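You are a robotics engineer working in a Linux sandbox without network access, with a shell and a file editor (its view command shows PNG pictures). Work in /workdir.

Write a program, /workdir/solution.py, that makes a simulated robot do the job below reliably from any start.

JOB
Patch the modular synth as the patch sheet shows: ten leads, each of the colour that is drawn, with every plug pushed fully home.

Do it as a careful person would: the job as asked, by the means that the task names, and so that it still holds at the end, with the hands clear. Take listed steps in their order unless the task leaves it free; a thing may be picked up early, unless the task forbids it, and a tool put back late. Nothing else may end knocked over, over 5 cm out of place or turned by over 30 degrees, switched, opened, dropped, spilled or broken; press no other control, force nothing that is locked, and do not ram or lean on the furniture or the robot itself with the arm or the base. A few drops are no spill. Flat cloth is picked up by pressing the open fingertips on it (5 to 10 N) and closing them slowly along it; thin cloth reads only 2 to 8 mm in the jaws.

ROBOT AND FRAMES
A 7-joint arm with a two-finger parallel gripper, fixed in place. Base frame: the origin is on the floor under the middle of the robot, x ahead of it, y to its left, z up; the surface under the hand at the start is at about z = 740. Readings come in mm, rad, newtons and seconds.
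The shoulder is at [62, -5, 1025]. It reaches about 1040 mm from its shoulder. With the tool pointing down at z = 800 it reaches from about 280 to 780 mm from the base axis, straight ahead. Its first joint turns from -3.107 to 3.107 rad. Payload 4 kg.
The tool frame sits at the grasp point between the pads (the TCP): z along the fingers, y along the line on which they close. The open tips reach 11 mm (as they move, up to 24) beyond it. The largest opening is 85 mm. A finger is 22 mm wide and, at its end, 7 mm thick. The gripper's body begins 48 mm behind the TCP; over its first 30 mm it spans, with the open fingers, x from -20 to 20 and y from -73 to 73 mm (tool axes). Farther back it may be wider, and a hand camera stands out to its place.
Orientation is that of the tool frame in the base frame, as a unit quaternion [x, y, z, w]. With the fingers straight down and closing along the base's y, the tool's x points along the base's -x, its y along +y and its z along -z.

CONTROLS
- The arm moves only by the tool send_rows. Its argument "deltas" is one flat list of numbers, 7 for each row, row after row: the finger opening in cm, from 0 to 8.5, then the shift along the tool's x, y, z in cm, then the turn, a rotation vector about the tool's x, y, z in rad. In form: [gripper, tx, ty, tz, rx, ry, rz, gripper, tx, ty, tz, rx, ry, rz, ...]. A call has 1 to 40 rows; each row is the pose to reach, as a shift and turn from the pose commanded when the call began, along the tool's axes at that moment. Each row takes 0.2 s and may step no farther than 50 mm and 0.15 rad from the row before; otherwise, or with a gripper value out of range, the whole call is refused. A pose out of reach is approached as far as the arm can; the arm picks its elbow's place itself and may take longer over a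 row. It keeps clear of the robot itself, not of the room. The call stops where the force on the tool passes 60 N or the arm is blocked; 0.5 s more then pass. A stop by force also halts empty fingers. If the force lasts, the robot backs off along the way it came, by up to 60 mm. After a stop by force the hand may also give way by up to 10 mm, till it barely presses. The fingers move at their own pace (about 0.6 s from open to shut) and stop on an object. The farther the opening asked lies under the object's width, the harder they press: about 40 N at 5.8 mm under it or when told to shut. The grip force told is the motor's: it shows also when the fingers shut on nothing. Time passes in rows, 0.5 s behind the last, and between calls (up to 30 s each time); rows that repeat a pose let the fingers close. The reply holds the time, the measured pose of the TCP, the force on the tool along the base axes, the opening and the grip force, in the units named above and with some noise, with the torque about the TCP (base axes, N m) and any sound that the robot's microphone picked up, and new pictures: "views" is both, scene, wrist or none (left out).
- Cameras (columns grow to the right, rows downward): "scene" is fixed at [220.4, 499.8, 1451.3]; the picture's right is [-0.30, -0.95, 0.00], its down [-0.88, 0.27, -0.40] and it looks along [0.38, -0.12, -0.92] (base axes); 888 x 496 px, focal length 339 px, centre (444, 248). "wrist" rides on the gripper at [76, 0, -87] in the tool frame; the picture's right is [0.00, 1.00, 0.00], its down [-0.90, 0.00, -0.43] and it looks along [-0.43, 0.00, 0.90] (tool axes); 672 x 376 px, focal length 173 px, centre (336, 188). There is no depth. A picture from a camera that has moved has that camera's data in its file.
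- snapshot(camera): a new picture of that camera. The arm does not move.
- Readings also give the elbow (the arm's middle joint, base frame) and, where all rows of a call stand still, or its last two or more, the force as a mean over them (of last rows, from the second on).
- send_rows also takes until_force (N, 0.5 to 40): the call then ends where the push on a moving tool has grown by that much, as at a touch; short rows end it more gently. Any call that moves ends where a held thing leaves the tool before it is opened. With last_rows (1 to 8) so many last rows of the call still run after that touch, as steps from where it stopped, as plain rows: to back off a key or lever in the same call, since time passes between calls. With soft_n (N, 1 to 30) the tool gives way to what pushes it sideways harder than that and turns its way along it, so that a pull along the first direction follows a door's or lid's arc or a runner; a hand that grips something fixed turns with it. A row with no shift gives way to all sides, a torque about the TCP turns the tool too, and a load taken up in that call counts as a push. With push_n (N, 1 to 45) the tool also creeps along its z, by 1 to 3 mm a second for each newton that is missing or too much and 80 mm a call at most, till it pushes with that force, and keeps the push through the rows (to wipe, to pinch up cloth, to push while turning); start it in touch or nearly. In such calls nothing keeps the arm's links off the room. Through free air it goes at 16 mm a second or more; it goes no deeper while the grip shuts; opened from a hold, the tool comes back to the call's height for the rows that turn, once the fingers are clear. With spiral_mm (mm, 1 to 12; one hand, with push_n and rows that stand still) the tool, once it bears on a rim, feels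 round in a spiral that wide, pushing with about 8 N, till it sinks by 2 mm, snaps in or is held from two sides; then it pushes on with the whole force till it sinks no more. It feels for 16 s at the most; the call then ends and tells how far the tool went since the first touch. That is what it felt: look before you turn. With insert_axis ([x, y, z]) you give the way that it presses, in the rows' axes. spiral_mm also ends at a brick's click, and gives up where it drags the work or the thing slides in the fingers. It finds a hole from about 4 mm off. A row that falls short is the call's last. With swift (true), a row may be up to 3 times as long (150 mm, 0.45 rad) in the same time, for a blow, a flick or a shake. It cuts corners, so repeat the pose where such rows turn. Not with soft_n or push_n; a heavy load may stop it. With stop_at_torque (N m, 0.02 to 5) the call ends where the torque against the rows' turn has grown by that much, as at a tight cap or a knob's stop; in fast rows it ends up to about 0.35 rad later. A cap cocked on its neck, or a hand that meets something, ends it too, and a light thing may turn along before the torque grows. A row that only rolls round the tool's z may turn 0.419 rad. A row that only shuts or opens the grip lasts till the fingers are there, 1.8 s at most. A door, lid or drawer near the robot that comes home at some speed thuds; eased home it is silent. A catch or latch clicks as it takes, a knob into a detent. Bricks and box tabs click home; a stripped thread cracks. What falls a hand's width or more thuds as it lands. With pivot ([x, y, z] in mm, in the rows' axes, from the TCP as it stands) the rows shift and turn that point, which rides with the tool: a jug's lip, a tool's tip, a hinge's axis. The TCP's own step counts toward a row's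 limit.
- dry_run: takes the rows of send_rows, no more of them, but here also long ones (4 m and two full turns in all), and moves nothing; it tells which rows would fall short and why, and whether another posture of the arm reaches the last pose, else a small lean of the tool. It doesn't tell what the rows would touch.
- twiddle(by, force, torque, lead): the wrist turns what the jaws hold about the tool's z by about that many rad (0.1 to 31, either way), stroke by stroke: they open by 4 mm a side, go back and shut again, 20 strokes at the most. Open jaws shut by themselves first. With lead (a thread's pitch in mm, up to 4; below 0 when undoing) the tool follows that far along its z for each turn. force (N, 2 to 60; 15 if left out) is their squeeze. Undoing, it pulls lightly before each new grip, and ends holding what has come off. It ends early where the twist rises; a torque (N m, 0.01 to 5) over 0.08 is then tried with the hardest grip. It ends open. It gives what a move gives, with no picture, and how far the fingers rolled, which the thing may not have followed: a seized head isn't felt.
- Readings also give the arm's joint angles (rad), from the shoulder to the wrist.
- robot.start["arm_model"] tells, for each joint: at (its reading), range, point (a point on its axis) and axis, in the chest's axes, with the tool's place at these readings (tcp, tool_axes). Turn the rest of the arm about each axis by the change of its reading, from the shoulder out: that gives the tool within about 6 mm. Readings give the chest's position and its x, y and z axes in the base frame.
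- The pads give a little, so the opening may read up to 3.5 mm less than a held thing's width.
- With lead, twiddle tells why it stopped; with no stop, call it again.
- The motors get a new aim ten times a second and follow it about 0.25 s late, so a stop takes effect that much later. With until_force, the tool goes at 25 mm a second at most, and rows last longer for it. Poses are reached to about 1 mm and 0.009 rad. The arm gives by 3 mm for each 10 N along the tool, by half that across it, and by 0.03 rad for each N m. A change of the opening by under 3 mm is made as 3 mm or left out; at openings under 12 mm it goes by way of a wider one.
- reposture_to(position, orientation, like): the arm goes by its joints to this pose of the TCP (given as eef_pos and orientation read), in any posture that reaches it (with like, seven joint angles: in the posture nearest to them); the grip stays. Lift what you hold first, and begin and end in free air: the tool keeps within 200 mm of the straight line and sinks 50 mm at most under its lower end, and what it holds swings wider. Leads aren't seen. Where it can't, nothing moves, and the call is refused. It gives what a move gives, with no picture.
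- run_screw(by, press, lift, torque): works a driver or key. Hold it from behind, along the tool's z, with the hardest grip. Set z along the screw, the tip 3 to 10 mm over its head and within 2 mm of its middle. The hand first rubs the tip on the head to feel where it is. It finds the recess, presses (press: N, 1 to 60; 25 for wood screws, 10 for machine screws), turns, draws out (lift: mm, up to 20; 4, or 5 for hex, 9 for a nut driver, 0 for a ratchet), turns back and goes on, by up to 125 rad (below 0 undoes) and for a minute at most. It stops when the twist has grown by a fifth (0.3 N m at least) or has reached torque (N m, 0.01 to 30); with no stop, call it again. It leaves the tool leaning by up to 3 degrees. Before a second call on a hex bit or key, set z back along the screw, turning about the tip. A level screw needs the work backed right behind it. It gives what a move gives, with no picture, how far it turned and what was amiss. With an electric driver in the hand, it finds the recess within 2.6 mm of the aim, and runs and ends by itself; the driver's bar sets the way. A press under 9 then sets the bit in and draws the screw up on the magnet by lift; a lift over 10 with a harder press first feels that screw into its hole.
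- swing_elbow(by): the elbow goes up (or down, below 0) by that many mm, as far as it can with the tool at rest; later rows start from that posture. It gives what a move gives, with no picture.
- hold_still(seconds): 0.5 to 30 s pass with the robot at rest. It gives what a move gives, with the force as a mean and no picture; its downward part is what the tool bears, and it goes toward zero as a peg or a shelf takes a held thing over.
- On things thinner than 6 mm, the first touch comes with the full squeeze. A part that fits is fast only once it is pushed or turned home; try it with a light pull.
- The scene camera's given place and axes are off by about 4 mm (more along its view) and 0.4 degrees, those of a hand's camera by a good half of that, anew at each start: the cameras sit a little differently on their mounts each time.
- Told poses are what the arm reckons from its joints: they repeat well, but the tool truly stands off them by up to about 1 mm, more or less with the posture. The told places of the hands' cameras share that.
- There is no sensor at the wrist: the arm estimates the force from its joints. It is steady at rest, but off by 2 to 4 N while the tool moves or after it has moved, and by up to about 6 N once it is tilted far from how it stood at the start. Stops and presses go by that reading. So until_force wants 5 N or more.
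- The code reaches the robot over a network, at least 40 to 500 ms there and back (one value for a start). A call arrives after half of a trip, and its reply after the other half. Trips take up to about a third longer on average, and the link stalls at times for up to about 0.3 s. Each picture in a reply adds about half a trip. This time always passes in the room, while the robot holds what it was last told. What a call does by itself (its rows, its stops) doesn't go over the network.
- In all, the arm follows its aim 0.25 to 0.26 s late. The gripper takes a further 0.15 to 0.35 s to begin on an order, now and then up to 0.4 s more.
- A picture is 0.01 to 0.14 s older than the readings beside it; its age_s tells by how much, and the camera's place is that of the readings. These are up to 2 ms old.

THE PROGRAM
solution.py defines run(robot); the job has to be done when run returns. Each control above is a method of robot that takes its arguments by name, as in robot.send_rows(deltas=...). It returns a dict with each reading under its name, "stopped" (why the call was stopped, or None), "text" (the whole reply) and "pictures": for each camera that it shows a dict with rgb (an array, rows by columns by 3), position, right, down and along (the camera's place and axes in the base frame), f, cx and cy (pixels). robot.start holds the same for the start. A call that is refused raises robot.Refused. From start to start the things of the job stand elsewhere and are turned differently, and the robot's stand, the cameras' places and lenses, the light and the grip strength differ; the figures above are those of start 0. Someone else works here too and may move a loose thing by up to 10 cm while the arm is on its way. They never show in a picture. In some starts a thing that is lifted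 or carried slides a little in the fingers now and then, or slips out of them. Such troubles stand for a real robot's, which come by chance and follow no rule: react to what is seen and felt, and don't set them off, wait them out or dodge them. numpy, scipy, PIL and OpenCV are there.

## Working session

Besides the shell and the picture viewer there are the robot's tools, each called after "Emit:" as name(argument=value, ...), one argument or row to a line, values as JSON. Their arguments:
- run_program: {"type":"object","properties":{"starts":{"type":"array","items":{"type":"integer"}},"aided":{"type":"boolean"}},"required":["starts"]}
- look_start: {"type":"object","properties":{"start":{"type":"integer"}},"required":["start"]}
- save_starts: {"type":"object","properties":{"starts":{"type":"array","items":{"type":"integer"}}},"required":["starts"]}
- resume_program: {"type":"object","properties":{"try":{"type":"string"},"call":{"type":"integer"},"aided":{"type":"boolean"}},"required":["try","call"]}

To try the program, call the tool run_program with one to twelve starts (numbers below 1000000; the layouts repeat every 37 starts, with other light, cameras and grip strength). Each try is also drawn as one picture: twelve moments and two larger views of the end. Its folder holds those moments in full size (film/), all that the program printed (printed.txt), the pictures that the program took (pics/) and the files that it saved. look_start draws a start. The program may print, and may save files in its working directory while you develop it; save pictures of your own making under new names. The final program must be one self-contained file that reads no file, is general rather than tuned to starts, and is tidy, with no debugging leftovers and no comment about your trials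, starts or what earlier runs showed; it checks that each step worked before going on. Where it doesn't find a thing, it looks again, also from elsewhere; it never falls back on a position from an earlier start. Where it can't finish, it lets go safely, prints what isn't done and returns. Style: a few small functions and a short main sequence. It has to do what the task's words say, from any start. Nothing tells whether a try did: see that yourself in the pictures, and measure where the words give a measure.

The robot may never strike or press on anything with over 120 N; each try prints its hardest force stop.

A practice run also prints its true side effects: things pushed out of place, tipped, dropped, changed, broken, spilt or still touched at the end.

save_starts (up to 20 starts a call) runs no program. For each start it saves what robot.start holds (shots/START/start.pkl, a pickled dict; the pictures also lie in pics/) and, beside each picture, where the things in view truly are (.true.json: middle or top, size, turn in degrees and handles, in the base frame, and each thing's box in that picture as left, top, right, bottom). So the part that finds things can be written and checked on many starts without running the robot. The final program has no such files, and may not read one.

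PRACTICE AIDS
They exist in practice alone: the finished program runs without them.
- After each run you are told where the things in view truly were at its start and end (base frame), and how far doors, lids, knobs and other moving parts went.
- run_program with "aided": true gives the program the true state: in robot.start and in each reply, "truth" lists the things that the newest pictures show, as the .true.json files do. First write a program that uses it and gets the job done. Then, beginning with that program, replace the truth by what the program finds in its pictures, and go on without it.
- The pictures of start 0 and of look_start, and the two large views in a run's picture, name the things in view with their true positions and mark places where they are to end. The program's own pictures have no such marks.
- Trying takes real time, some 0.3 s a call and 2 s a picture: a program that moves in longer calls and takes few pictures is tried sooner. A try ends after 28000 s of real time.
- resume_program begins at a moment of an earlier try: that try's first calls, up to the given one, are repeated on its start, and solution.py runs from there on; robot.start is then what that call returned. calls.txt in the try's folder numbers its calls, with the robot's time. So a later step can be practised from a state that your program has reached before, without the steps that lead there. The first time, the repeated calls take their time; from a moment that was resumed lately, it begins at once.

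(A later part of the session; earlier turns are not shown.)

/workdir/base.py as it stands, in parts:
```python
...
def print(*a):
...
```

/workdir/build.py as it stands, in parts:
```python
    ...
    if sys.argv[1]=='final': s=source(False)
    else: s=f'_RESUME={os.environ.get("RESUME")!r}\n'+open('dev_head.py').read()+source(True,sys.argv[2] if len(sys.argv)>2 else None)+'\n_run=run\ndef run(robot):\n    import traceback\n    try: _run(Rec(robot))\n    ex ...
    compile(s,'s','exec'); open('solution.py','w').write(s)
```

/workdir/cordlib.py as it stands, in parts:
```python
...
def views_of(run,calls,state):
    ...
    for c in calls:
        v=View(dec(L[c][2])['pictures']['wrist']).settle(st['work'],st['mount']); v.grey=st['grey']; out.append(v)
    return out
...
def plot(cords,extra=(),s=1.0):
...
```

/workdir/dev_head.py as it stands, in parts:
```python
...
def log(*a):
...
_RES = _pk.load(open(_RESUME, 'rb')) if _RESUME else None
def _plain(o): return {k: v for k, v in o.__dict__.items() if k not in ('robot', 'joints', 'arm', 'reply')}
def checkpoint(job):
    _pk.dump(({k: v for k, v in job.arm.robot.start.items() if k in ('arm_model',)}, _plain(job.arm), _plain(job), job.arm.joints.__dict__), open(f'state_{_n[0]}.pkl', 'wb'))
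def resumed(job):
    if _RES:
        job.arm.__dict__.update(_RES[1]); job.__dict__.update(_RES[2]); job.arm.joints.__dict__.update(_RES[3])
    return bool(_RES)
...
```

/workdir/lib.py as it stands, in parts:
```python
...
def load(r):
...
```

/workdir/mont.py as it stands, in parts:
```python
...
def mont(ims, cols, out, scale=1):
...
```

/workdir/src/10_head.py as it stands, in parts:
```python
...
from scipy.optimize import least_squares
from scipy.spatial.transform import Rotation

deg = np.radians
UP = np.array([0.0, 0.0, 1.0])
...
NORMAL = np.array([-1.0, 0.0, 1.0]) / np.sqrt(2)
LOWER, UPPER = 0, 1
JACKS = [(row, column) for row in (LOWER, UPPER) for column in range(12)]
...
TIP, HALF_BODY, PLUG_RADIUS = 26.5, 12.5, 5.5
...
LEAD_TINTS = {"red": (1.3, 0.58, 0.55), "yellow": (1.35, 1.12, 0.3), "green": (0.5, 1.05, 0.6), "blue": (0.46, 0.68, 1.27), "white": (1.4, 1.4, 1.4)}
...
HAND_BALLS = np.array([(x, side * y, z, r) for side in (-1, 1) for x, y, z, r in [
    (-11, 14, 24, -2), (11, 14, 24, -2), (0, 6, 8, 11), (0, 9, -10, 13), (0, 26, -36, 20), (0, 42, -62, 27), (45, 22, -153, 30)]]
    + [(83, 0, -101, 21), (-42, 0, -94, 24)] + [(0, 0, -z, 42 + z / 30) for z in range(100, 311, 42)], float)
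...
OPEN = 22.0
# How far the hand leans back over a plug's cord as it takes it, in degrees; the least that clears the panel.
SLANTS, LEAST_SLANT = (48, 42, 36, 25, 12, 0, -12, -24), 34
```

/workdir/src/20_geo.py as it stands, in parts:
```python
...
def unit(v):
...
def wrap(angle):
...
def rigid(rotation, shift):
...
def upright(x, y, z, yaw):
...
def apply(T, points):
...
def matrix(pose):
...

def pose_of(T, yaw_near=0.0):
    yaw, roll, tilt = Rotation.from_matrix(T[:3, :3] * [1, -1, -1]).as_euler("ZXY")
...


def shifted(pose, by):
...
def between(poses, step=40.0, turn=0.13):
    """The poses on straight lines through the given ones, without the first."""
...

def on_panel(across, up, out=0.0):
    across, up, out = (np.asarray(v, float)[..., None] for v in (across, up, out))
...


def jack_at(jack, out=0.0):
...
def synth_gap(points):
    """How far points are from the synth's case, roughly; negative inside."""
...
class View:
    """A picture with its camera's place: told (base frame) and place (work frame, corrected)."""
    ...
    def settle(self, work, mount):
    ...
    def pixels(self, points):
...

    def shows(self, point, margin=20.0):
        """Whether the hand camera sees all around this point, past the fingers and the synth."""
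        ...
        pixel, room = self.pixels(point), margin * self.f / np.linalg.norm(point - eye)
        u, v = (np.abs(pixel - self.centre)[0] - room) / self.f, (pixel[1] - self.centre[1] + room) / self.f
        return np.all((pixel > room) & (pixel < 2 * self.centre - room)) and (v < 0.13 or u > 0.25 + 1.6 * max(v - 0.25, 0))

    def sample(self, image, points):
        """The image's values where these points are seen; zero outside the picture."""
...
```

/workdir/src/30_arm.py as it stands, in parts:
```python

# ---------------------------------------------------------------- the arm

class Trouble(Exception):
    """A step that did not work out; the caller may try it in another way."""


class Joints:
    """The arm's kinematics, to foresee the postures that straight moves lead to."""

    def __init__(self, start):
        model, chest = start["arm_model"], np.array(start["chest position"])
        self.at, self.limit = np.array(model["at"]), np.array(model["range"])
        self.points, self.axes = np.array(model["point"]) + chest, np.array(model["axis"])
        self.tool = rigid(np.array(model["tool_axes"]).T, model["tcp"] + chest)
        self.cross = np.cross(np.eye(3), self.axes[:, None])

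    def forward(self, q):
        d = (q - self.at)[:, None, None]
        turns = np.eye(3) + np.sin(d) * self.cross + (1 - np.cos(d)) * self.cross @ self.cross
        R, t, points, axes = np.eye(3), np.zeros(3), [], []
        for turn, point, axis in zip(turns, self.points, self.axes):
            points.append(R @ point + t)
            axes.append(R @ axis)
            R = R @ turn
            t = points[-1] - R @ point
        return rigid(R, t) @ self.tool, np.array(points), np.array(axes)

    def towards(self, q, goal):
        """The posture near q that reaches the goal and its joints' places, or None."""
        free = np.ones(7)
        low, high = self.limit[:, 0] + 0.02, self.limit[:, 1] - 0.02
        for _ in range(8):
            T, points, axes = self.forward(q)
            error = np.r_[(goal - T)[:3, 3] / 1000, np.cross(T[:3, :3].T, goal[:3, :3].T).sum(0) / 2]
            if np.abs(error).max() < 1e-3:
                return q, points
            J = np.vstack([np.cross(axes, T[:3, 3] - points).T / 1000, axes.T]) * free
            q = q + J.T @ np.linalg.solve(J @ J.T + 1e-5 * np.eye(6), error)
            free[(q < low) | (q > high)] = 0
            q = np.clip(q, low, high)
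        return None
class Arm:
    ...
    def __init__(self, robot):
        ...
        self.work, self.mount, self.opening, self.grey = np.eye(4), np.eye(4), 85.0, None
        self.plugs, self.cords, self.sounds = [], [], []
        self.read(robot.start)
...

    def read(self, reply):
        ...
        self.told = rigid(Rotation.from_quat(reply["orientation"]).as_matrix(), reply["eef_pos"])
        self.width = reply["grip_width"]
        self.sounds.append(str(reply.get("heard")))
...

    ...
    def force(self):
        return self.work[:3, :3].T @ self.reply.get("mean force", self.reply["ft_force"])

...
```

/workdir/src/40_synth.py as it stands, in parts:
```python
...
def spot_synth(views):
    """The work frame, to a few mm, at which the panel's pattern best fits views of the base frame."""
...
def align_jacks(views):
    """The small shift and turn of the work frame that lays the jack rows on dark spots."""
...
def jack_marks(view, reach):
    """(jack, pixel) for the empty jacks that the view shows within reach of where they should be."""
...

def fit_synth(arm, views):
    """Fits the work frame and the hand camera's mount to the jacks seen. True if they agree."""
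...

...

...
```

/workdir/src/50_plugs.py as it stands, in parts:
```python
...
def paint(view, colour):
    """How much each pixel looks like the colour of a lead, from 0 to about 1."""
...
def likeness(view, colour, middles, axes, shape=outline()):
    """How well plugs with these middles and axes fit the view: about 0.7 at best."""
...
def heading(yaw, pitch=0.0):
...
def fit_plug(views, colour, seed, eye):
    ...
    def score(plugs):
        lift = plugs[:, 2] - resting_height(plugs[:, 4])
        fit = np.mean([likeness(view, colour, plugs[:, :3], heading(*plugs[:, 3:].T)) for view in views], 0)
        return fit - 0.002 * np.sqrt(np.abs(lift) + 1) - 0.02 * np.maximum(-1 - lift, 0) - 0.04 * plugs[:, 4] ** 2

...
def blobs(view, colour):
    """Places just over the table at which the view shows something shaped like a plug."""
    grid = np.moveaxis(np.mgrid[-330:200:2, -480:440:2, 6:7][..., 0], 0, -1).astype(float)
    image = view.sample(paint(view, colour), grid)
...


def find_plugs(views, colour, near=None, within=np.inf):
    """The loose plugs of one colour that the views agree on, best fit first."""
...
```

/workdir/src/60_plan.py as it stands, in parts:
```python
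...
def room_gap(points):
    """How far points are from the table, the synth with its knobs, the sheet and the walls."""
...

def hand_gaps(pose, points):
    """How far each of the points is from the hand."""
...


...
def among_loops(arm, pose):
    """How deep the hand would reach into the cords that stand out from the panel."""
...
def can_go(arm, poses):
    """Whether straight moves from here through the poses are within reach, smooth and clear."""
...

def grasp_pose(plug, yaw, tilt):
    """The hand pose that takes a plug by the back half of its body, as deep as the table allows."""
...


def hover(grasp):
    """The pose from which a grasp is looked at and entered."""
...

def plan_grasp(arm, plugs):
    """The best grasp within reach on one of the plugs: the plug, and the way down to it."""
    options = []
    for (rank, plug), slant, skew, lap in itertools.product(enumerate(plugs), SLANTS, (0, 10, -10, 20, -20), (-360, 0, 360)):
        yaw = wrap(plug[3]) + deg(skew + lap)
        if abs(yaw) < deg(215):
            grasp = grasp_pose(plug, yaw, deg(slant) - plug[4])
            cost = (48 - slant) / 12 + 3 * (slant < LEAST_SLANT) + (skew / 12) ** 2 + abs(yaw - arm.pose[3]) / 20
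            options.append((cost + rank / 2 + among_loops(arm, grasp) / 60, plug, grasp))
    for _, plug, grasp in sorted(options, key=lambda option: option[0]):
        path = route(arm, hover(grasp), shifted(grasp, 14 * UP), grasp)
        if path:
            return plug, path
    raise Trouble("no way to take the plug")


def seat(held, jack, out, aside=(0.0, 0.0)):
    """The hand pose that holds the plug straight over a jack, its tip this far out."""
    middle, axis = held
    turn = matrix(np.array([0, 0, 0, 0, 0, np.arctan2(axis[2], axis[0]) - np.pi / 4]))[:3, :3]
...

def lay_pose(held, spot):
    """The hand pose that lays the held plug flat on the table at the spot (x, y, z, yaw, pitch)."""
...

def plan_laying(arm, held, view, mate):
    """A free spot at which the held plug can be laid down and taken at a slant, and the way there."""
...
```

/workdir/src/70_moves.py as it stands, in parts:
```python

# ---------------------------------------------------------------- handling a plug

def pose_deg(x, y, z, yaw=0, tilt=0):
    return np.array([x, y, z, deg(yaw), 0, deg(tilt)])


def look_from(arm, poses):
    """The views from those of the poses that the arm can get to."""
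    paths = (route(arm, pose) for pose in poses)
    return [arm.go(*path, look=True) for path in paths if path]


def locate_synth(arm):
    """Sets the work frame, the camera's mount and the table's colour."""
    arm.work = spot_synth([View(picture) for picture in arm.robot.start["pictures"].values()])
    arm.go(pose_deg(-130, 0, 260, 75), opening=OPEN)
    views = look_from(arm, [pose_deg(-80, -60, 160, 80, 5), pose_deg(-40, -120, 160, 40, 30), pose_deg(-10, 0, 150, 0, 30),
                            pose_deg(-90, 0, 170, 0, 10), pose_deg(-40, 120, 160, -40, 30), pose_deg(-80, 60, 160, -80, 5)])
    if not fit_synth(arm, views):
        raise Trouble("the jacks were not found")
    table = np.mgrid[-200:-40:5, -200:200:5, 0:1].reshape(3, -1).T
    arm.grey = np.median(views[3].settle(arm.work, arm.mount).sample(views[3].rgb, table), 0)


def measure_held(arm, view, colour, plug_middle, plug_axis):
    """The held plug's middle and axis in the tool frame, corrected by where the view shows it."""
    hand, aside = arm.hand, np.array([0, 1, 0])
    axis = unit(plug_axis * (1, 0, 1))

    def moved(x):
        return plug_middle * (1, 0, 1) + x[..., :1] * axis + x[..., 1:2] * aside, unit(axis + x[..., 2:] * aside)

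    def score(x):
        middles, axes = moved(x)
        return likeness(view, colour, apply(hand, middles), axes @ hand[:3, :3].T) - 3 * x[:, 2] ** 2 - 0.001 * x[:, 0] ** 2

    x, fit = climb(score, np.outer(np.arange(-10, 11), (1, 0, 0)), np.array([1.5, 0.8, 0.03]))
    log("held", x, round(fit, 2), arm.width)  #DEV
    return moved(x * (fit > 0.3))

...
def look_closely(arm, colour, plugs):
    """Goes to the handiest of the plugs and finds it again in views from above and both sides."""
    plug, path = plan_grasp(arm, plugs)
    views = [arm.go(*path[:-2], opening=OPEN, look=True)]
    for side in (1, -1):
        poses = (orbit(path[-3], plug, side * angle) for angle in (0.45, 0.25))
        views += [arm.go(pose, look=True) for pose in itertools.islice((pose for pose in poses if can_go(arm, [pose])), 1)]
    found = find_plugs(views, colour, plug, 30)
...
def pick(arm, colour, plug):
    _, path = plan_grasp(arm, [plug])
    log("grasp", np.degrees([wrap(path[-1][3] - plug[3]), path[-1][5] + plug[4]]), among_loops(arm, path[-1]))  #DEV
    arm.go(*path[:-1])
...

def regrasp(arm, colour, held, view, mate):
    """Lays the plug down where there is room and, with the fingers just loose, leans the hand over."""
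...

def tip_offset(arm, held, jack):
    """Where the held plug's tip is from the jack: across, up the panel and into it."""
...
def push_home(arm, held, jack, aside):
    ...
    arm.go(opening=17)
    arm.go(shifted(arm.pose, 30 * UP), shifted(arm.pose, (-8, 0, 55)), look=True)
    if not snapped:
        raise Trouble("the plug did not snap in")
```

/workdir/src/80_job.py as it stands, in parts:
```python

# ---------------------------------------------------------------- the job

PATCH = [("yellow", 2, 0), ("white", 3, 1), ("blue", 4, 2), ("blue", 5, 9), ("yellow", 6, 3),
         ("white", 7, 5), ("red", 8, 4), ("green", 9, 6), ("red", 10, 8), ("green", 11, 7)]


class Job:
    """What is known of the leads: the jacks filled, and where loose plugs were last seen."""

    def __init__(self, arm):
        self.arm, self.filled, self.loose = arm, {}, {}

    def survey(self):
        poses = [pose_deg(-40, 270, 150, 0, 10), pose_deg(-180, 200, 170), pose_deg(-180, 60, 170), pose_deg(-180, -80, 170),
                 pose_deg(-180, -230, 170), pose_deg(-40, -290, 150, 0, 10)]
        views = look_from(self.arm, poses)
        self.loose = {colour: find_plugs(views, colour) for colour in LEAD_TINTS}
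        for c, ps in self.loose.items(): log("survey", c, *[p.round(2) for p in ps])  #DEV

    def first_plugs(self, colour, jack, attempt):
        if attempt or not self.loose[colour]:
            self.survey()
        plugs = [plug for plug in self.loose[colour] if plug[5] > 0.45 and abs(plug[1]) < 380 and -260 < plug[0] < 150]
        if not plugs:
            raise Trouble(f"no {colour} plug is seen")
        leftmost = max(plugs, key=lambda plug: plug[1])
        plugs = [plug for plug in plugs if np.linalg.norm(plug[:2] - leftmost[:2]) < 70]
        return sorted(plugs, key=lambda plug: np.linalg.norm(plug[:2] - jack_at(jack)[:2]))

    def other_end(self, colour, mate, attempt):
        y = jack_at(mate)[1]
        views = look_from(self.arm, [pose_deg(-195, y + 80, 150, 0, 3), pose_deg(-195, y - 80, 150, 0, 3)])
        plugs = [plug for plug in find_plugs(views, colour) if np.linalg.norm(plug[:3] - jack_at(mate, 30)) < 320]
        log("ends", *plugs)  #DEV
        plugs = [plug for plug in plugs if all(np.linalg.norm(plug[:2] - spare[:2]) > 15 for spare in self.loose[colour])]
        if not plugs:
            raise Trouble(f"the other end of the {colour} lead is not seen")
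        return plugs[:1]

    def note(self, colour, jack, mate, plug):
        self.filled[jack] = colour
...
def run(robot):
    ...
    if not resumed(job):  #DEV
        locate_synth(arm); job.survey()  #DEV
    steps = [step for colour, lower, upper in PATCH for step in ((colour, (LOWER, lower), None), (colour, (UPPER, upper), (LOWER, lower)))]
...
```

View /workdir/v/a.png

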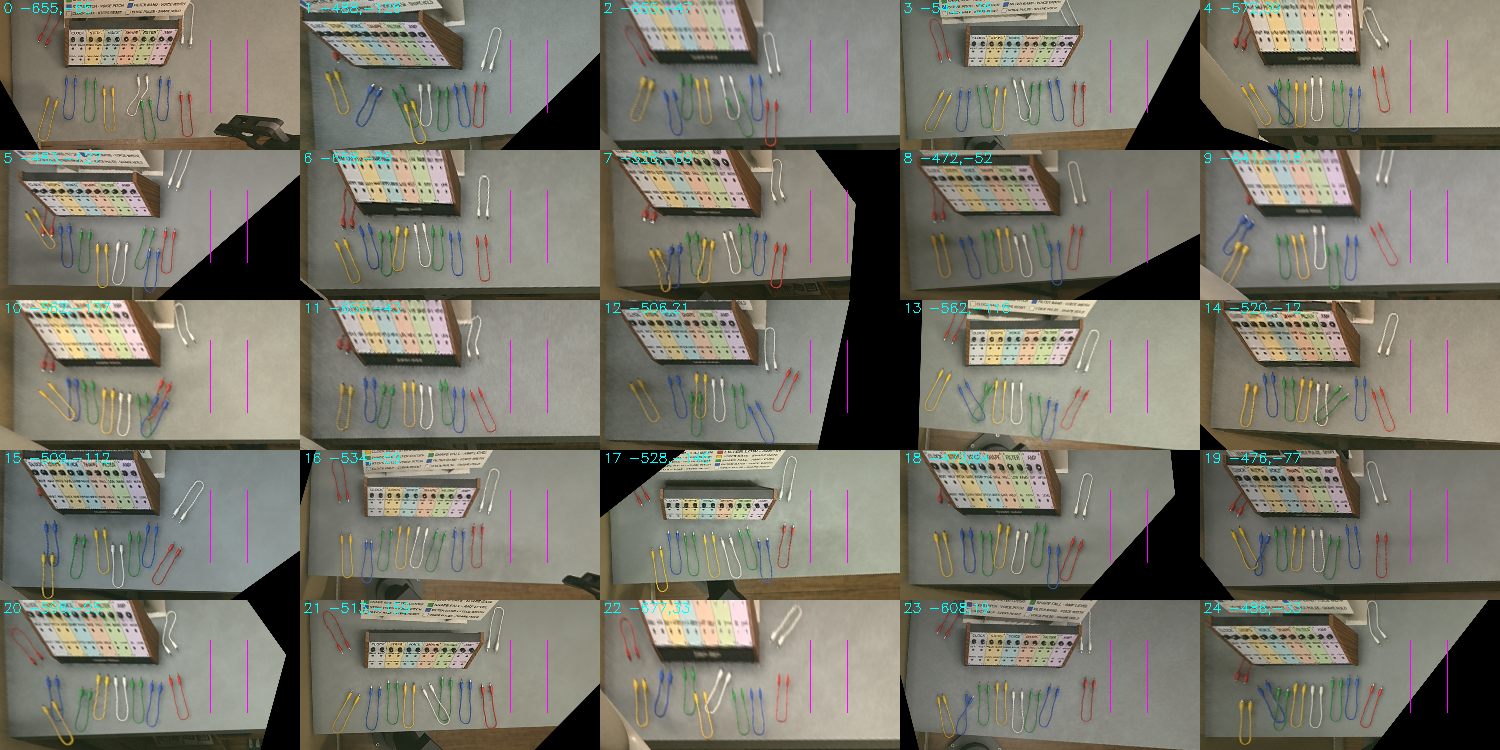

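```bash
cd /workdir && cat > t12.py <<'E'
from cordlib import *
L=load('013_start3'); calls=[i for i,l in enumerate(L) if l[2].get('pictures') and 60<i<112]
print(calls)
for i in range(72,82): print(i,L[i][2]['ft_force'],L[i][2].get('heard'),L[i][2]['stopped'],L[i][2]['grip_width'])
sel=[c for c in calls if c in (68,73,79,80,84,87,91,98,102,109)][:9] or calls[::3]
vs=views_of('013_start3',calls,'runs/013_start3/state_67.pkl'); ims=[]
for c,v in zip(calls,vs):
    im=v.rgb[...,::-1].copy()
    for j in JACKS: cv2.circle(im,tuple(np.clip(v.pixels(jack_at(j)),-999,999).astype(int).tolist()),4,(255,0,255),1)
    cv2.putText(im,str(c),(5,25),0,1,(255,0,255),2); ims.append(im)
mont(ims[2::3][:9],3,'v/a.png',0.7)
E
python3 t12.py
```

```text
[61, 67, 68, 69, 73, 78, 79, 80, 81, 82, 83, 84, 85, 89, 93, 98, 99, 100, 101, 102, 103, 104, 105, 109, 110]
72 [-1.0, 1.1, 0.6] None None 11.2
73 [-1.3, 0.8, -0.3] None None 11.2
74 [0.0, 0.2, -0.9] None None 11.2
75 [-4.2, 15.3, 3.2] None None 11.2
76 [-1.8, 4.6, 1.0] None None 21.1
77 [-1.3, 12.6, -6.1] pop None 22.1
78 [-0.3, 0.2, -0.1] pop None 22.1
79 [0.0, 1.0, 2.0] None None 22.1
80 [-1.0, -0.1, -0.1] None None 22.1
81 [-1.3, 0.6, -0.2] None None 22.1
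```

View /workdir/v/a.png

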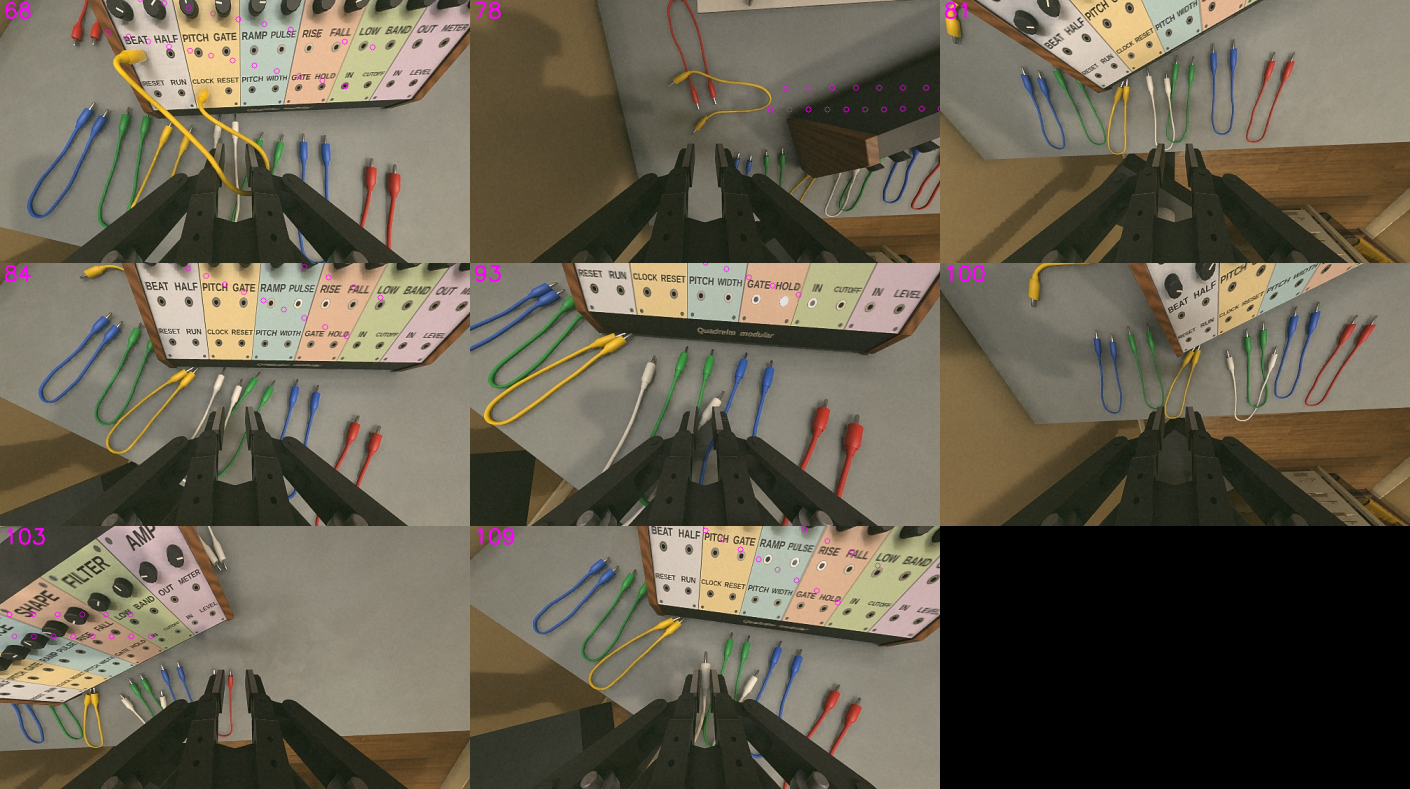

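```bash
cd /workdir && cat > t13.py <<'E'
from cordlib import *
L=load('013_start3'); st=pickle.load(open('runs/013_start3/state_67.pkl','rb'))[1]
Wi=np.linalg.inv(st['work'])
def told(o): return rigid(Rotation.from_quat(o['orientation']).as_matrix(),o['eef_pos'])
for i in (60,61,67,68):
    T=Wi@told(L[i-1][2]); d=np.array(L[i][1]['deltas']).reshape(-1,7)
    print(i,L[i][2]['ft_force'],L[i][2]['stopped'])
    for r in d[::2]: print('  ',pose_of(T@rigid(Rotation.from_rotvec(r[4:]).as_matrix(),r[1:4]*10)))
vs=views_of('013_start3',[61,67],'runs/013_start3/state_67.pkl'); ims=[]
for v in vs:
    im=v.rgb[...,::-1].copy()
    for j in JACKS: cv2.circle(im,tuple(np.clip(v.pixels(jack_at(j)),-999,999).astype(int).tolist()),4,(255,0,255),1)
    ims.append(im)
mont(ims,2,'v/a.png',0.9)
E
python3 t13.py
```

```text
60 [-0.3, 0.9, -0.5] None
   [-146.27  221.43   41.43    1.43   -0.      0.39]
   [-149.23  200.83   92.34    1.43   -0.      0.39]
61 [-0.8, -1.8, 0.9] None
   [-149.6   201.75  109.      1.43   -0.      0.39]
   [-130.23  196.46  115.18    1.22   -0.      0.31]
   [-110.86  191.16  121.36    1.02   -0.      0.24]
   [-91.48 185.87 127.53   0.82   0.     0.16]
   [-72.11 180.57 133.71   0.62   0.     0.08]
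   [-52.74 175.28 139.89   0.41   0.01   0.01]
   [-33.37 169.98 146.07   0.21   0.01  -0.07]
   [-14.   164.68 152.25   0.01   0.01  -0.15]
   [-14.16 164.62 192.25   0.01   0.01  -0.15]
   [ -3.94 164.69 137.29   0.01   0.01  -0.15]
67 [-0.8, 0.3, 0.8] None
   [ 24.55 163.9  138.73   0.     0.01  -0.15]
68 [-2.2, 2.5, 0.7] None
   [ 16.29 163.84 123.93   0.     0.01  -0.15]
   [-19.55 110.02 109.93   0.06   0.01   0.05]
   [-55.4   56.2   95.92   0.12   0.01   0.24]
   [-91.24   2.38  81.92   0.19   0.     0.43]
   [-127.08  -51.44   67.92    0.25    0.      0.63]
```

View /workdir/v/a.png

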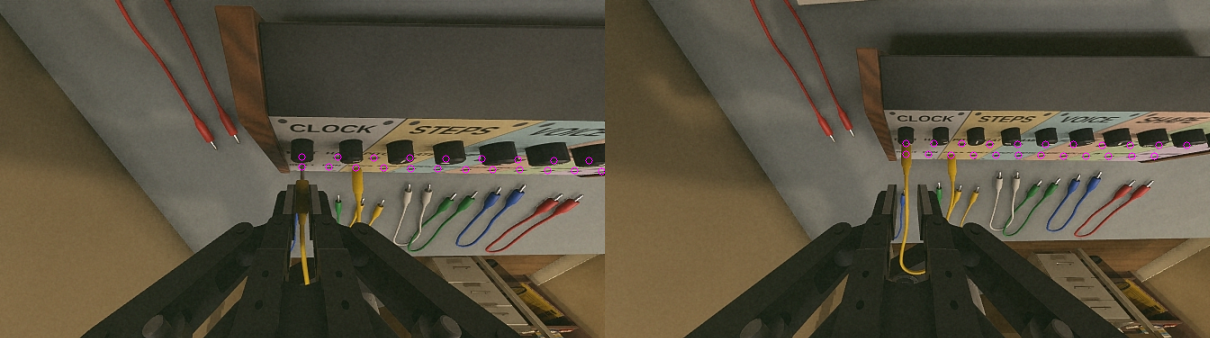

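```bash
cd /workdir && cp -r src src_v1 && python3 - <<'E'
import re
def sub(f,a,b,cnt=1):
    s=open(f).read(); assert a in s,(f,a); open(f,'w').write(s.replace(a,b,cnt))
sub('src/10_head.py','from scipy.spatial.transform','from scipy.spatial import KDTree\nfrom scipy.spatial.transform')
sub('src/10_head.py','''SLANTS, LEAST_SLANT = (48, 42, 36, 25, 12, 0, -12, -24), 34
''','''SLANTS, LEAST_SLANT = (48, 42, 36, 25, 12, 0, -12, -24), 34

# Places (x, y) from which the table is surveyed, a height that clears all cords, and lanes (y) for waiting leads.
LOOKOUTS, HIGH = [(-90, 250), (-190, 120), (-120, 0), (-190, -120), (-110, -260), (-70, -420)], 215
LANES = (-560, -515, -470, -425, -380)
''')
sub('src/20_geo.py','''def pose_of(''','''def carried(poses, points):
    """Where points of the tool frame are at each of the poses."""
    poses = np.atleast_2d(poses)
    turns = Rotation.from_euler("ZXY", poses[:, 3:] * (1, 1, -1)).as_matrix() * [1, -1, -1]
    return poses[:, None, :3] + np.asarray(points, float) @ turns.transpose(0, 2, 1)


def pose_deg(x, y, z, yaw=0, tilt=0):
    return np.array([x, y, z, deg(yaw), 0, deg(tilt)])


def pose_of(''')
sub('src/20_geo.py','''    def shows(self''','''    def past_fingers(self, pixels, room=0.0):
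        u, v = np.moveaxis(pixels - self.centre, -1, 0)
        u, v = (np.abs(u) - room) / self.f, (v + room) / self.f
        return (v < 0.13) | (u > 0.25 + 1.6 * np.maximum(v - 0.25, 0))

    def shows(self''')
sub('src/20_geo.py','''        u, v = (np.abs(pixel - self.centre)[0] - room) / self.f, (pixel[1] - self.centre[1] + room) / self.f
        return np.all((pixel > room) & (pixel < 2 * self.centre - room)) and (v < 0.13 or u > 0.25 + 1.6 * max(v - 0.25, 0))''',
'''        return np.all((pixel > room) & (pixel < 2 * self.centre - room)) and self.past_fingers(pixel, room)''')
# synth fit
s=open('src/40_synth.py').read()
s=s[:s.index('def fit_synth')]+'''def fit_synth(views, start, mount, slack):
    """The work frame and the hand camera's mount that fit the empty jacks seen, or None."""
    def frames(x):
        return start @ upright(*x[:4]), mount @ rigid(Rotation.from_rotvec(x[7:]).as_matrix(), x[4:7])

    def misses(x):
        off = [view.settle(*frames(x)).pixels(points) - pixels for view, points, pixels in seen]
        return np.r_[np.concatenate(off).ravel(), np.r_[x[2] / 0.7, x[4:7] / 2, x[7:] / 0.004] / slack]

    x = np.zeros(10)
    for reach in (6.0, 3.0, 1.5):
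        found = [(view, jack_marks(view.settle(*frames(x)), reach)) for view in views]
        seen = [(view, np.array([jack_at(j) for j, _ in marks]), np.array([p for _, p in marks])) for view, marks in found if marks]
        if sum(len(points) for _, points, _ in seen) < 6:
            return None
        fit = least_squares(misses, x, loss="soft_l1", f_scale=0.3)
        x = fit.x
    log("fit", x.round(3)[:4 if slack < 1 else 10] * ([1, 1, 1, 165] if slack < 1 else 1), len(fit.fun) // 2 - 3, np.median(np.abs(fit.fun[:-7])).round(2))  #DEV
    return frames(x) if np.median(np.abs(fit.fun[:-7])) < 0.5 else None

'''
open('src/40_synth.py','w').write(s)
sub('src/50_plugs.py','''        fit = np.mean([likeness(view, colour, plugs[:, :3], heading(*plugs[:, 3:].T)) for view in views], 0)
''','''        fits = np.sort([likeness(view, colour, plugs[:, :3], heading(*plugs[:, 3:].T)) for view in views], 0)
        fit = np.average(fits, 0, [0.25 if len(views) > 2 else 1] + [1] * (len(views) - 1))
''')
sub('src/50_plugs.py','-330:200:2, -480:440:2','-330:200:2, -660:440:2')
open('src/55_cords.py','w').write('''

def find_cords(views):
    """Points of the cords that stand or hang in the air, by colour: where the views agree on a thin line."""
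    grid = np.mgrid[-270:40:3, -390:300:3, 21:200:3].reshape(3, -1).T.astype(np.float32)
    grid = grid[synth_gap(grid) > 25]
    votes, witnesses = np.zeros((len(grid), len(LEAD_TINTS)), np.int8), np.zeros(len(grid), np.int8)
    for view in views:
        lines = np.dstack([cv2.morphologyEx(paint(view, colour), cv2.MORPH_TOPHAT, np.ones((19, 19))) > 0.3 for colour in LEAD_TINTS])
        free = view.past_fingers(np.indices(lines.shape[:2]).T).T
        free[[0, -1]] = free[:, [0, -1]] = False
        ballot = (np.where(lines.any(2, keepdims=True), lines, -1) * free[..., None]).astype(np.int8)
        column, row = np.clip(view.pixels(grid) + 0.5, 0, 2 * view.centre).astype(int).T
        votes, witnesses = votes + ballot[row, column], witnesses + free[row, column]
        likely = votes.max(1) > -2
        grid, votes, witnesses = grid[likely], votes[likely], witnesses[likely]
    return {colour: grid[(votes[:, k] >= 2) & (witnesses >= 3)] for k, colour in enumerate(LEAD_TINTS)}
''')
open('src/30_arm.py','w').write('''# ---------------------------------------------------------------- the arm

class Trouble(Exception):
    """A step that did not work out; the caller may try it in another way."""


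class Arm:
    """Moves the hand through poses of the work frame, takes pictures and knows what is in its way."""

    def __init__(self, robot):
        self.robot = robot
        self.root = np.add(robot.start["arm_model"]["point"][1], robot.start["chest position"])
        self.work, self.mount, self.opening, self.grey = np.eye(4), np.eye(4), 85.0, None
        self.plugs = self.cords = obstacles([])
        self.sounds = []
        self.read(robot.start)
        self.aim = self.told

    def read(self, reply):
        self.reply, self.q = reply, np.array(reply["joint angles"])
        self.told = rigid(Rotation.from_quat(reply["orientation"]).as_matrix(), reply["eef_pos"])
        self.width = reply["grip_width"]
        self.sounds.append(str(reply.get("heard")))
        if reply.get("heard"): log("HEARD", reply["heard"])  #DEV

    @property
    def hand(self):
        return np.linalg.inv(self.work) @ self.told

    @property
    def shoulder(self):
        return apply(np.linalg.inv(self.work), self.root)

    @property
    def pose(self):
        return pose_of(np.linalg.inv(self.work) @ self.aim, self.yaw)

    @property
    def force(self):
        return self.work[:3, :3].T @ self.reply.get("mean force", self.reply["ft_force"])

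    def deltas(self, poses):
        rows, turn = [], np.zeros(3)
        for pose in poses:
            step = np.linalg.inv(self.aim) @ self.work @ matrix(pose)
            short = Rotation.from_matrix(step[:3, :3]).as_rotvec()
            turn = short - 2 * np.pi * unit(short) if short @ turn < -4 else short
            rows += [self.opening / 10, *step[:3, 3] / 10, *turn]
        return [float(value) for value in rows]

    def reaches(self, poses):
        """Whether the arm can follow straight moves through the poses."""
        path = between([self.pose, *poses], 60.0, 0.25) or [self.pose]
        reply = self.robot.dry_run(deltas=self.deltas(path[::-1][::len(path) // 40 + 1][::-1]))
        if "would fall short" in reply: log("dry", reply["would fall short"].split("(", 1)[-1][:70], len(path), self.q)  #DEV
        return "would fall short" not in reply

    def rows(self, poses, look=False, **options):
        """One call through these poses. True if nothing stopped it."""
        self.read(self.robot.send_rows(deltas=self.deltas(poses), views="wrist" if look else "none", **options))
        goal = self.work @ matrix(poses[-1])
        miss = np.linalg.inv(goal) @ self.told
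        off = np.linalg.norm(miss[:3, 3]) > 14 or Rotation.from_matrix(miss[:3, :3]).magnitude() > 0.06
        arrived = not (self.reply["stopped"] or off)
        self.aim, self.yaw = goal if arrived else self.told, poses[-1][3]
        return arrived

    def go(self, *poses, opening=None, step=40.0, look=False):
        """Moves through the poses in free air; with look, returns the hand camera's view."""
        self.opening = self.opening if opening is None else opening
        path = between([self.pose, *poses], step) or [self.pose]
        while path:
            turned = np.cumsum(np.abs(np.diff([self.pose, *path], axis=0))[:, 3:].sum(1))
            n = min(40, np.sum(turned < 2.8))
            if not self.rows(path[:n], look and n == len(path)):
                log(self.reply["text"].split("elbow")[1])  #DEV
                raise Trouble(f"the move fell short ({self.reply['stopped']})")
            path = path[n:]
        return self.view() if look else None

    def view(self):
        view = View(self.reply["pictures"]["wrist"]).settle(self.work, self.mount)
        view.grey = self.grey
        return view

    def unwind(self):
        """Sets the elbow up and the wrist the usual way round, where the hand stands in line with the forearm."""
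        x, y, _ = self.reply["eef_pos"]
        try:
            self.read(self.robot.reposture_to(position=self.reply["eef_pos"], orientation=self.reply["orientation"],
                                              like=[float(np.arctan2(y, x)), 0, 0, 2.2, 0, 0.25, 0]))
        except self.robot.Refused:
            log("unwind refused")  #DEV
            return
        self.aim = self.told
''')
sub('src/30_arm.py','self.sounds = []','self.sounds, self.yaw = [], 0.0')
sub('src/20_geo.py','''def on_panel(''','''def obstacles(points):
    return KDTree(np.vstack([np.reshape(points, (-1, 3)), 1e4 * UP]))


def on_panel(''')
s=open('src/60_plan.py').read()
head=s[:s.index('def hand_gaps')]
mid=s[s.index('def grasp_pose'):s.index('def plan_grasp')]
seat=s[s.index('def seat'):s.index('def plan_laying')]
open('src/60_plan.py','w').write(head+'''def is_free(arm, poses):
    """Whether at all these poses the hand is clear and the wrist neither too near the shoulder nor too far."""
    balls, radii = carried(poses, HAND_BALLS[:, :3]), HAND_BALLS[:, 3]
    reach = np.linalg.norm(carried(poses, [(0, 0, -310)]) - arm.shoulder, axis=2)
    return (np.all((reach > 248) & (reach < 735)) and np.all(room_gap(balls) > radii)
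            and np.all(arm.plugs.query(balls, distance_upper_bound=70)[0] > radii + PLUG_RADIUS))


def brushing(arm, poses):
    """How deep the hand would reach into cords in the air; the fingers, which can hook them, count most."""
    gaps = arm.cords.query(carried(poses, HAND_BALLS[:, :3]), distance_upper_bound=70)[0] - HAND_BALLS[:, 3]
    return (np.maximum(10 - gaps, 0) * np.where(HAND_BALLS[:, 2] > -40, 1, 0.12)).sum()


def routes(arm, *ends, heights=(70, 130, 170, HIGH, 260), tether=None):
    """Ways up, across and down to the ends that brush about as few cords as can be, best first."""
    def gate(pose, top, upright_by, front):
        x, turn = min(pose[0], front), np.r_[pose[3], pose[4:] * (1 - upright_by)]
        return [np.r_[x, pose[1:3], turn]] * int(x < pose[0]) + [np.r_[x, pose[1], max(top, pose[2] - 40), turn]]

    if not is_free(arm, ends):
        return []
    here, ways = arm.pose, [[]]
    for top, upright_by, out, back in itertools.product(heights, (0, 0.5, 1), (np.inf, -175), (np.inf, -175)):
        ways.append(gate(here, top, upright_by, out) + gate(ends[0], top, upright_by, back)[::-1])
    priced = {}
    for way in ways:
        poses = np.array([here, *between([here, *way, ends[0]], 20.0, 0.2)])
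        slack = tether is None or np.linalg.norm(poses[:, :3] - tether, axis=1).max() < max(235, np.linalg.norm(here[:3] - tether) + 3)
        if slack and is_free(arm, poses[min(2, len(poses) - 1):]):
            length = np.linalg.norm(np.diff(poses, axis=0) * (1, 1, 1, 100, 100, 100), axis=1).sum()
            priced[round(length + 8 * brushing(arm, poses))] = way + list(ends)
    return [priced[cost] for cost in sorted(priced) if cost < min(priced) + 400][:3]


def first_in_reach(arm, paths):
    return next((path for path in itertools.islice(paths, 24) if arm.reaches(path)), None)


'''+mid+'''def plan_grasp(arm, plugs):
    """The best grasp within reach on one of the plugs, those on the left first: the plug, and the way down to it."""
    options = []
    for plug, slant, skew, lap in itertools.product(plugs, SLANTS, (0, 10, -10, 20, -20), (-360, 0, 360)):
        yaw = wrap(plug[3]) + deg(skew + lap)
        if abs(yaw - np.arctan2(*(plug[:3] - arm.shoulder)[1::-1])) < deg(185):
            grasp = grasp_pose(plug, yaw, deg(slant) - plug[4])
            cost = (48 - slant) / 12 + 3 * (slant < LEAST_SLANT) + (skew / 12) ** 2 + abs(yaw - arm.pose[3]) / 20 - plug[1] / 25
            way_in = [hover(grasp), shifted(grasp, 14 * UP), grasp]
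            if is_free(arm, way_in):
                options.append((cost + brushing(arm, between([way_in[0], *way_in], 20.0)) / 10, plug, way_in))
    for _, plug, way_in in sorted(options, key=lambda option: option[0])[:16]:
        path = first_in_reach(arm, routes(arm, *way_in)[:2])
        if path:
            return plug, path
    raise Trouble("no way to take the plug")


'''+seat+'''def plan_laying(arm, held, view, tether):
    """A free spot at which the held plug can be laid down and taken at a slant, and the way there."""
    here, options = apply(arm.hand, held[0]), []
    clutter = np.max([paint(view, colour) for colour in LEAD_TINTS], 0)
    footprint = np.mgrid[-20:21:4, -16:17:4, 0:1].reshape(3, -1).T
    for x, y, yaw in itertools.product(range(-180, -50, 20), range(-500, 301, 20), deg(np.arange(-105, 106, 15))):
        spot = np.array([x, y, PLUG_RADIUS, yaw, 0])
        if abs(y - here[1]) < 110 and (tether is None or np.linalg.norm(spot[:3] - tether) < 215):
            laid, slanted = lay_pose(held, spot), grasp_pose(spot, yaw, deg(45))
            ends = [shifted(laid, 14 * UP), laid, slanted, hover(slanted)]
            if is_free(arm, ends):
                cost = np.linalg.norm(spot[:2] - here[:2]) / 80 + abs(yaw - arm.pose[3]) + brushing(arm, ends) / 10
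                options.append((cost + 12 * view.sample(clutter, apply(upright(x, y, 2, yaw), footprint)).mean(), spot, ends))
    for _, spot, ends in sorted(options, key=lambda option: option[0])[:24]:
        path = first_in_reach(arm, routes(arm, *ends, heights=(50, 90, 130, 180), tether=tether)[:2])
        if path:
            return spot, path[:-3]
    raise Trouble("no place to lay the plug down")


def plan_ferry(arm, held, lane):
    """The way that lifts a lead clear of the table and lays it out along a lane, or None."""
    laid = lay_pose(held, np.array([80, lane, PLUG_RADIUS, deg(-25), 0]))
    paths = ([pose_deg(-170, arm.pose[1], 310, np.degrees(arm.pose[3]) / 2, tilt), pose_deg(-170, lane, 310, -25, 35), shifted(laid, 20 * UP), laid]
             for tilt in (35, 15, 0))
    return first_in_reach(arm, (path for path in paths if is_free(arm, between([arm.pose, *path]))))


def plan_carry(arm, held, jack, tether):
    """The way to just over a jack: low along the table to the lower row, from above to the upper row."""
    over = seat(held, jack, 45 if jack[0] == LOWER else 25)
    for lead_in in ([(-50, -35, 10), (-25, -10, 5)] if jack[0] == LOWER else [(-10, 0, 55), (-20, 0, 25), (-30, 0, 10)]):
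        path = first_in_reach(arm, routes(arm, shifted(over, lead_in), over, seat(held, jack, 6), seat(held, jack, -14),
                                          heights=(80, 110, 150, 185), tether=tether))
        if path:
            return path[:-1]
    raise Trouble("no way to the jack")
''')
s=open('src/70_moves.py').read()
s='''
# ---------------------------------------------------------------- handling a plug

def travel(arm, pose, **options):
    """Goes to a pose by a way that is clear; None if there is none."""
    path = first_in_reach(arm, routes(arm, pose))
    return path and (arm.go(*path, **options) or path)


def look_from(arm, poses):
    """The views from those of the poses that the arm can get to."""
    return [view for view in (travel(arm, pose, look=True) for pose in poses) if view]


def straighten(arm):
    """Undoes a flipped wrist or a swung-out elbow, which would cramp the next moves."""
    if abs(arm.q[4]) > 1.6 or abs(arm.q[2]) > 1.4 or arm.q[5] < 0:
        if travel(arm, pose_deg(*arm.shoulder[:2] + (450, 0), 330, 0, 42)):
            log("unwind", arm.q)  #DEV
            arm.unwind()
            log("unwound", arm.q)  #DEV


def locate_synth(arm, views):
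    """Sets the work frame, the camera's mount and the table's colour, beginning with views from afar."""
    arm.work = spot_synth([view.settle(np.eye(4), np.eye(4)) for view in views])
    arm.yaw = arm.q[6]
    arm.go(pose_deg(-130, 0, 260, 75), opening=OPEN)
    views = look_from(arm, [pose_deg(-80, -60, 160, 80, 5), pose_deg(-40, -120, 160, 40, 30), pose_deg(-10, 0, 150, 0, 30),
                            pose_deg(-90, 0, 170, 0, 10), pose_deg(-40, 120, 160, -40, 30), pose_deg(-80, 60, 160, -80, 5)])
    frames = fit_synth(views, arm.work @ align_jacks(views), arm.mount, 1.0)
    if not frames:
        raise Trouble("the jacks were not found")
    arm.work, arm.mount = frames
    table = np.mgrid[-200:-40:5, -200:200:5, 0:1].reshape(3, -1).T
    arm.grey = np.median(views[3].settle(arm.work, arm.mount).sample(views[3].rgb, table), 0)


'''+s[s.index('def measure_held'):]
open('src/70_moves.py','w').write(s)
sub('src/70_moves.py','''pose for pose in poses if can_go(arm, [pose])), 1)]''','''pose for pose in poses if harmless(pose)), 1)]''')
sub('src/70_moves.py','''    plug, path = plan_grasp(arm, plugs)
''','''    def harmless(pose):
        return is_free(arm, pose) and brushing(arm, pose) < brushing(arm, path[-3]) + 4 and arm.reaches([pose])

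    plug, path = plan_grasp(arm, plugs)
''')
sub('src/70_moves.py','among_loops(arm, path[-1]))','round(brushing(arm, path[-3:])))')
sub('src/70_moves.py','def regrasp(arm, colour, held, view, mate):','def regrasp(arm, colour, held, view, tether):')
sub('src/70_moves.py','plan_laying(arm, held, view, mate)','plan_laying(arm, held, view, tether)')
sub('src/70_moves.py','''def tip_offset''','''def let_go(arm):
    """Opens the fingers over a plug on the table and backs off."""
    arm.go(opening=OPEN)
    arm.go(shifted(arm.pose, 14 * UP), hover(arm.pose))


def park(arm, colour, held, view, lane):
    """Lays the lead out along a lane at the right, where no cord will stand over it."""
    path = plan_ferry(arm, held, lane)
    if not path:
        held, view = regrasp(arm, colour, held, view, None)
        path = plan_ferry(arm, held, lane)
    if not path:
        raise Trouble("no way to the lane")
    arm.go(*path[:-1], step=35)
    lower_to(arm, path[-1])
    let_go(arm)


def tip_offset''')
sub('src/70_moves.py','''    arm.go(shifted(arm.pose, 30 * UP), shifted(arm.pose, (-8, 0, 55)), look=True)
''','''    arm.go(shifted(arm.pose, 30 * UP), pose_deg(arm.pose[0] - 15, arm.pose[1], HIGH - 10, 0, 20))
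''')
open('src/80_job.py','w').write('''
# ---------------------------------------------------------------- the job

PATCH = [("yellow", 2, 0), ("white", 3, 1), ("blue", 4, 2), ("blue", 5, 9), ("yellow", 6, 3),
         ("white", 7, 5), ("red", 8, 4), ("green", 9, 6), ("red", 10, 8), ("green", 11, 7)]


class Job:
    """What is known of the leads: the jacks filled, and the latest views of the table."""

    def __init__(self, arm):
        self.arm, self.filled, self.views, self.cords, self.lanes = arm, {}, [], {}, list(LANES)

    def survey(self):
        """Looks along the whole table, follows the synth if it has moved and maps the cords in the air."""
        arm = self.arm
        straighten(arm)
        arm.opening = OPEN
        self.views = look_from(arm, [pose_deg(x, y, HIGH, 0, 8) for x, y in LOOKOUTS[::1 if arm.pose[1] > -90 else -1]])
        fit_synth(self.views, arm.work, arm.mount, 0.01)
        self.views = [view.settle(arm.work, arm.mount) for view in self.views]
        self.cords = find_cords(self.views)
        arm.cords = obstacles(np.vstack(list(self.cords.values())))
        arm.plugs = obstacles([jack_at(jack, out) for jack in self.filled for out in (8, 22)])
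        keep(self)  #DEV

    def loose(self, colour):
        plugs = find_plugs(self.views, colour)
        log("loose", colour, *[p.round(2) for p in plugs])  #DEV
        return [plug for plug in plugs if plug[5] > 0.45 and plug[1] < 380 and -300 < plug[0] < 150]

    def take(self, colour, plugs):
        """Picks up one of the plugs; the stretch of cord just behind it is no obstacle."""
        if not plugs:
            raise Trouble(f"no {colour} plug is seen")
        own = obstacles([plug[:3] for plug in plugs])
        self.arm.cords = obstacles(np.vstack([points[(own.query(points)[0] > 80) | (name != colour)] for name, points in self.cords.items()]))
        return pick(self.arm, colour, look_closely(self.arm, colour, plugs))

    def clear_away(self, colour, limit):
        """Parks the leads of a colour that lie left of the limit."""
        for _ in range(4):
            plugs = [plug for plug in self.loose(colour) if plug[1] > limit]
            if not plugs or not self.lanes:
                return
            log("STEP", colour, (2, len(self.lanes)), self.arm.q); checkpoint(self)  #DEV
            try:
                park(self.arm, colour, *self.take(colour, plugs), self.lanes[0])
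                self.lanes.pop(0)
            except Trouble as trouble:
                log("TROUBLE", trouble)  #DEV
                self.recover()
            self.survey()

    def plug_in(self, colour, jack, mate):
        arm, plugs = self.arm, self.loose(colour)
        tether = jack_at(mate, 30) if mate in self.filled else None
        if tether is not None:
            plugs = sorted((plug for plug in plugs if np.linalg.norm(plug[:3] - tether) < 330), key=lambda plug: np.linalg.norm(plug[:3] - tether))[:1]
        held, view = self.take(colour, plugs)
        if held[1][2] < np.sin(deg(LEAST_SLANT)):
            held, view = regrasp(arm, colour, held, view, tether)
        arm.go(*plan_carry(arm, held, jack, tether), step=30)
        push_home(arm, held, jack, feel_for_jack(arm, held, jack))
        self.filled[jack] = colour

    def recover(self):
        arm = self.arm
        arm.aim = arm.told
        if arm.opening == 0 and arm.width > 5 and arm.pose[2] > 60:
            if arm.pose[0] > -60 and abs(arm.pose[1]) < 200:
                arm.go(shifted(arm.pose, 30 * NORMAL))
            arm.go(np.r_[-150, arm.pose[1] - 30, 70, arm.pose[3:]])
        arm.go(opening=OPEN)
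        if arm.pose[2] < 60:
            arm.go(hover(arm.pose))


def run(robot):
    arm = Arm(robot)
    job = Job(arm)
    if not resumed(job):  #DEV
        locate_synth(arm, [View(picture) for picture in robot.start["pictures"].values()]); job.survey()  #DEV
    first_use = {}
    for colour, lower, _ in PATCH:
        first_use.setdefault(colour, jack_at((LOWER, lower))[1] + (-70 if first_use else 20))
    for colour in sorted(first_use, key=lambda colour: [patch[0] for patch in PATCH[::-1]].index(colour)):
        if job.filled: break  #DEV
        job.clear_away(colour, first_use[colour])
    steps = [step for colour, lower, upper in PATCH for step in ((colour, (LOWER, lower), (UPPER, upper)), (colour, (UPPER, upper), (LOWER, lower)))]
    steps.insert(15, steps.pop(7))
    for colour, jack, mate in steps:
        for attempt in range(4):
            if jack not in job.filled:
                log("STEP", colour, jack, arm.q); checkpoint(job)  #DEV
                try:
                    job.plug_in(colour, jack, mate)
                except Trouble as trouble:
                    log("TROUBLE", trouble)  #DEV
                    job.recover()
                job.survey()
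        if jack not in job.filled: return  #DEV
    log("DONE")  #DEV
''')
sub('dev_head.py','def resumed','''def keep(job):
    _pk.dump((job.cords, job.arm.work, job.arm.mount, job.arm.grey), open(f'cords_{_n[0]}.pkl', 'wb'))
def resumed''')
s=open('dev_head.py').read()
s=s.replace("def _plain(o): return {k: v for k, v in o.__dict__.items() if k not in ('robot', 'joints', 'arm', 'reply')}","def _plain(o): return {k: v for k, v in o.__dict__.items() if k not in ('robot', 'arm', 'reply', 'views')}")
s=s.replace(", job.arm.joints.__dict__)",")").replace("; job.arm.joints.__dict__.update(_RES[3])","; job.survey()")
open('dev_head.py','w').write(s)
sub('lib.py','def resumed','def keep(j): pass\ndef resumed')
sub('rep.py',"{'LU'[","{'LUP'[")
E
cat > t10.py <<'E'
from cordlib import *
vs=views_of('014_start1',[4,5,6,7],'runs/013_start1/state_95.pkl')
t=time.time(); C=find_cords(vs); print(time.time()-t,{c:len(p) for c,p in C.items()})
cv2.imwrite('v/b.png',plot(C,s=1.0))
t=time.time(); print(find_plugs(vs,'blue'),time.time()-t)
E
python3 t10.py; python3 build.py dev
```

```text
0.8851640224456787 {'red': 80, 'yellow': 398, 'green': 0, 'blue': 21, 'white': 371}
[array([ -91.7 , -201.32,    4.83,    0.17,   -0.03,    0.59]), array([ -97.01, -167.21,    5.03,    0.17,   -0.02,    0.58]), array([-109.62,  143.54,    7.97,    1.3 ,    0.26,    0.5 ])] 0.14453816413879395
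```

View /workdir/v/b.png

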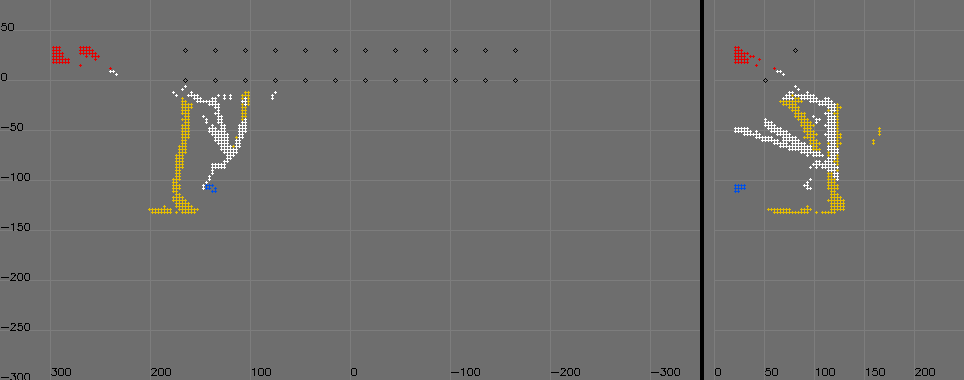

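```bash
cd /workdir && sed -i 's/free = view.past_fingers(np.indices(lines.shape\[:2\]).T).T/free = view.past_fingers(np.dstack(np.indices(lines.shape[:2])[::-1]))/' src/55_cords.py && python3 t10.py; python3 build.py dev
```

```text
0.7945914268493652 {'red': 411, 'yellow': 721, 'green': 267, 'blue': 833, 'white': 2245}
[array([ -91.7 , -201.32,    4.83,    0.17,   -0.03,    0.59]), array([ -97.01, -167.21,    5.03,    0.17,   -0.02,    0.58]), array([-109.62,  143.54,    7.97,    1.3 ,    0.26,    0.5 ])] 0.14754104614257812
```

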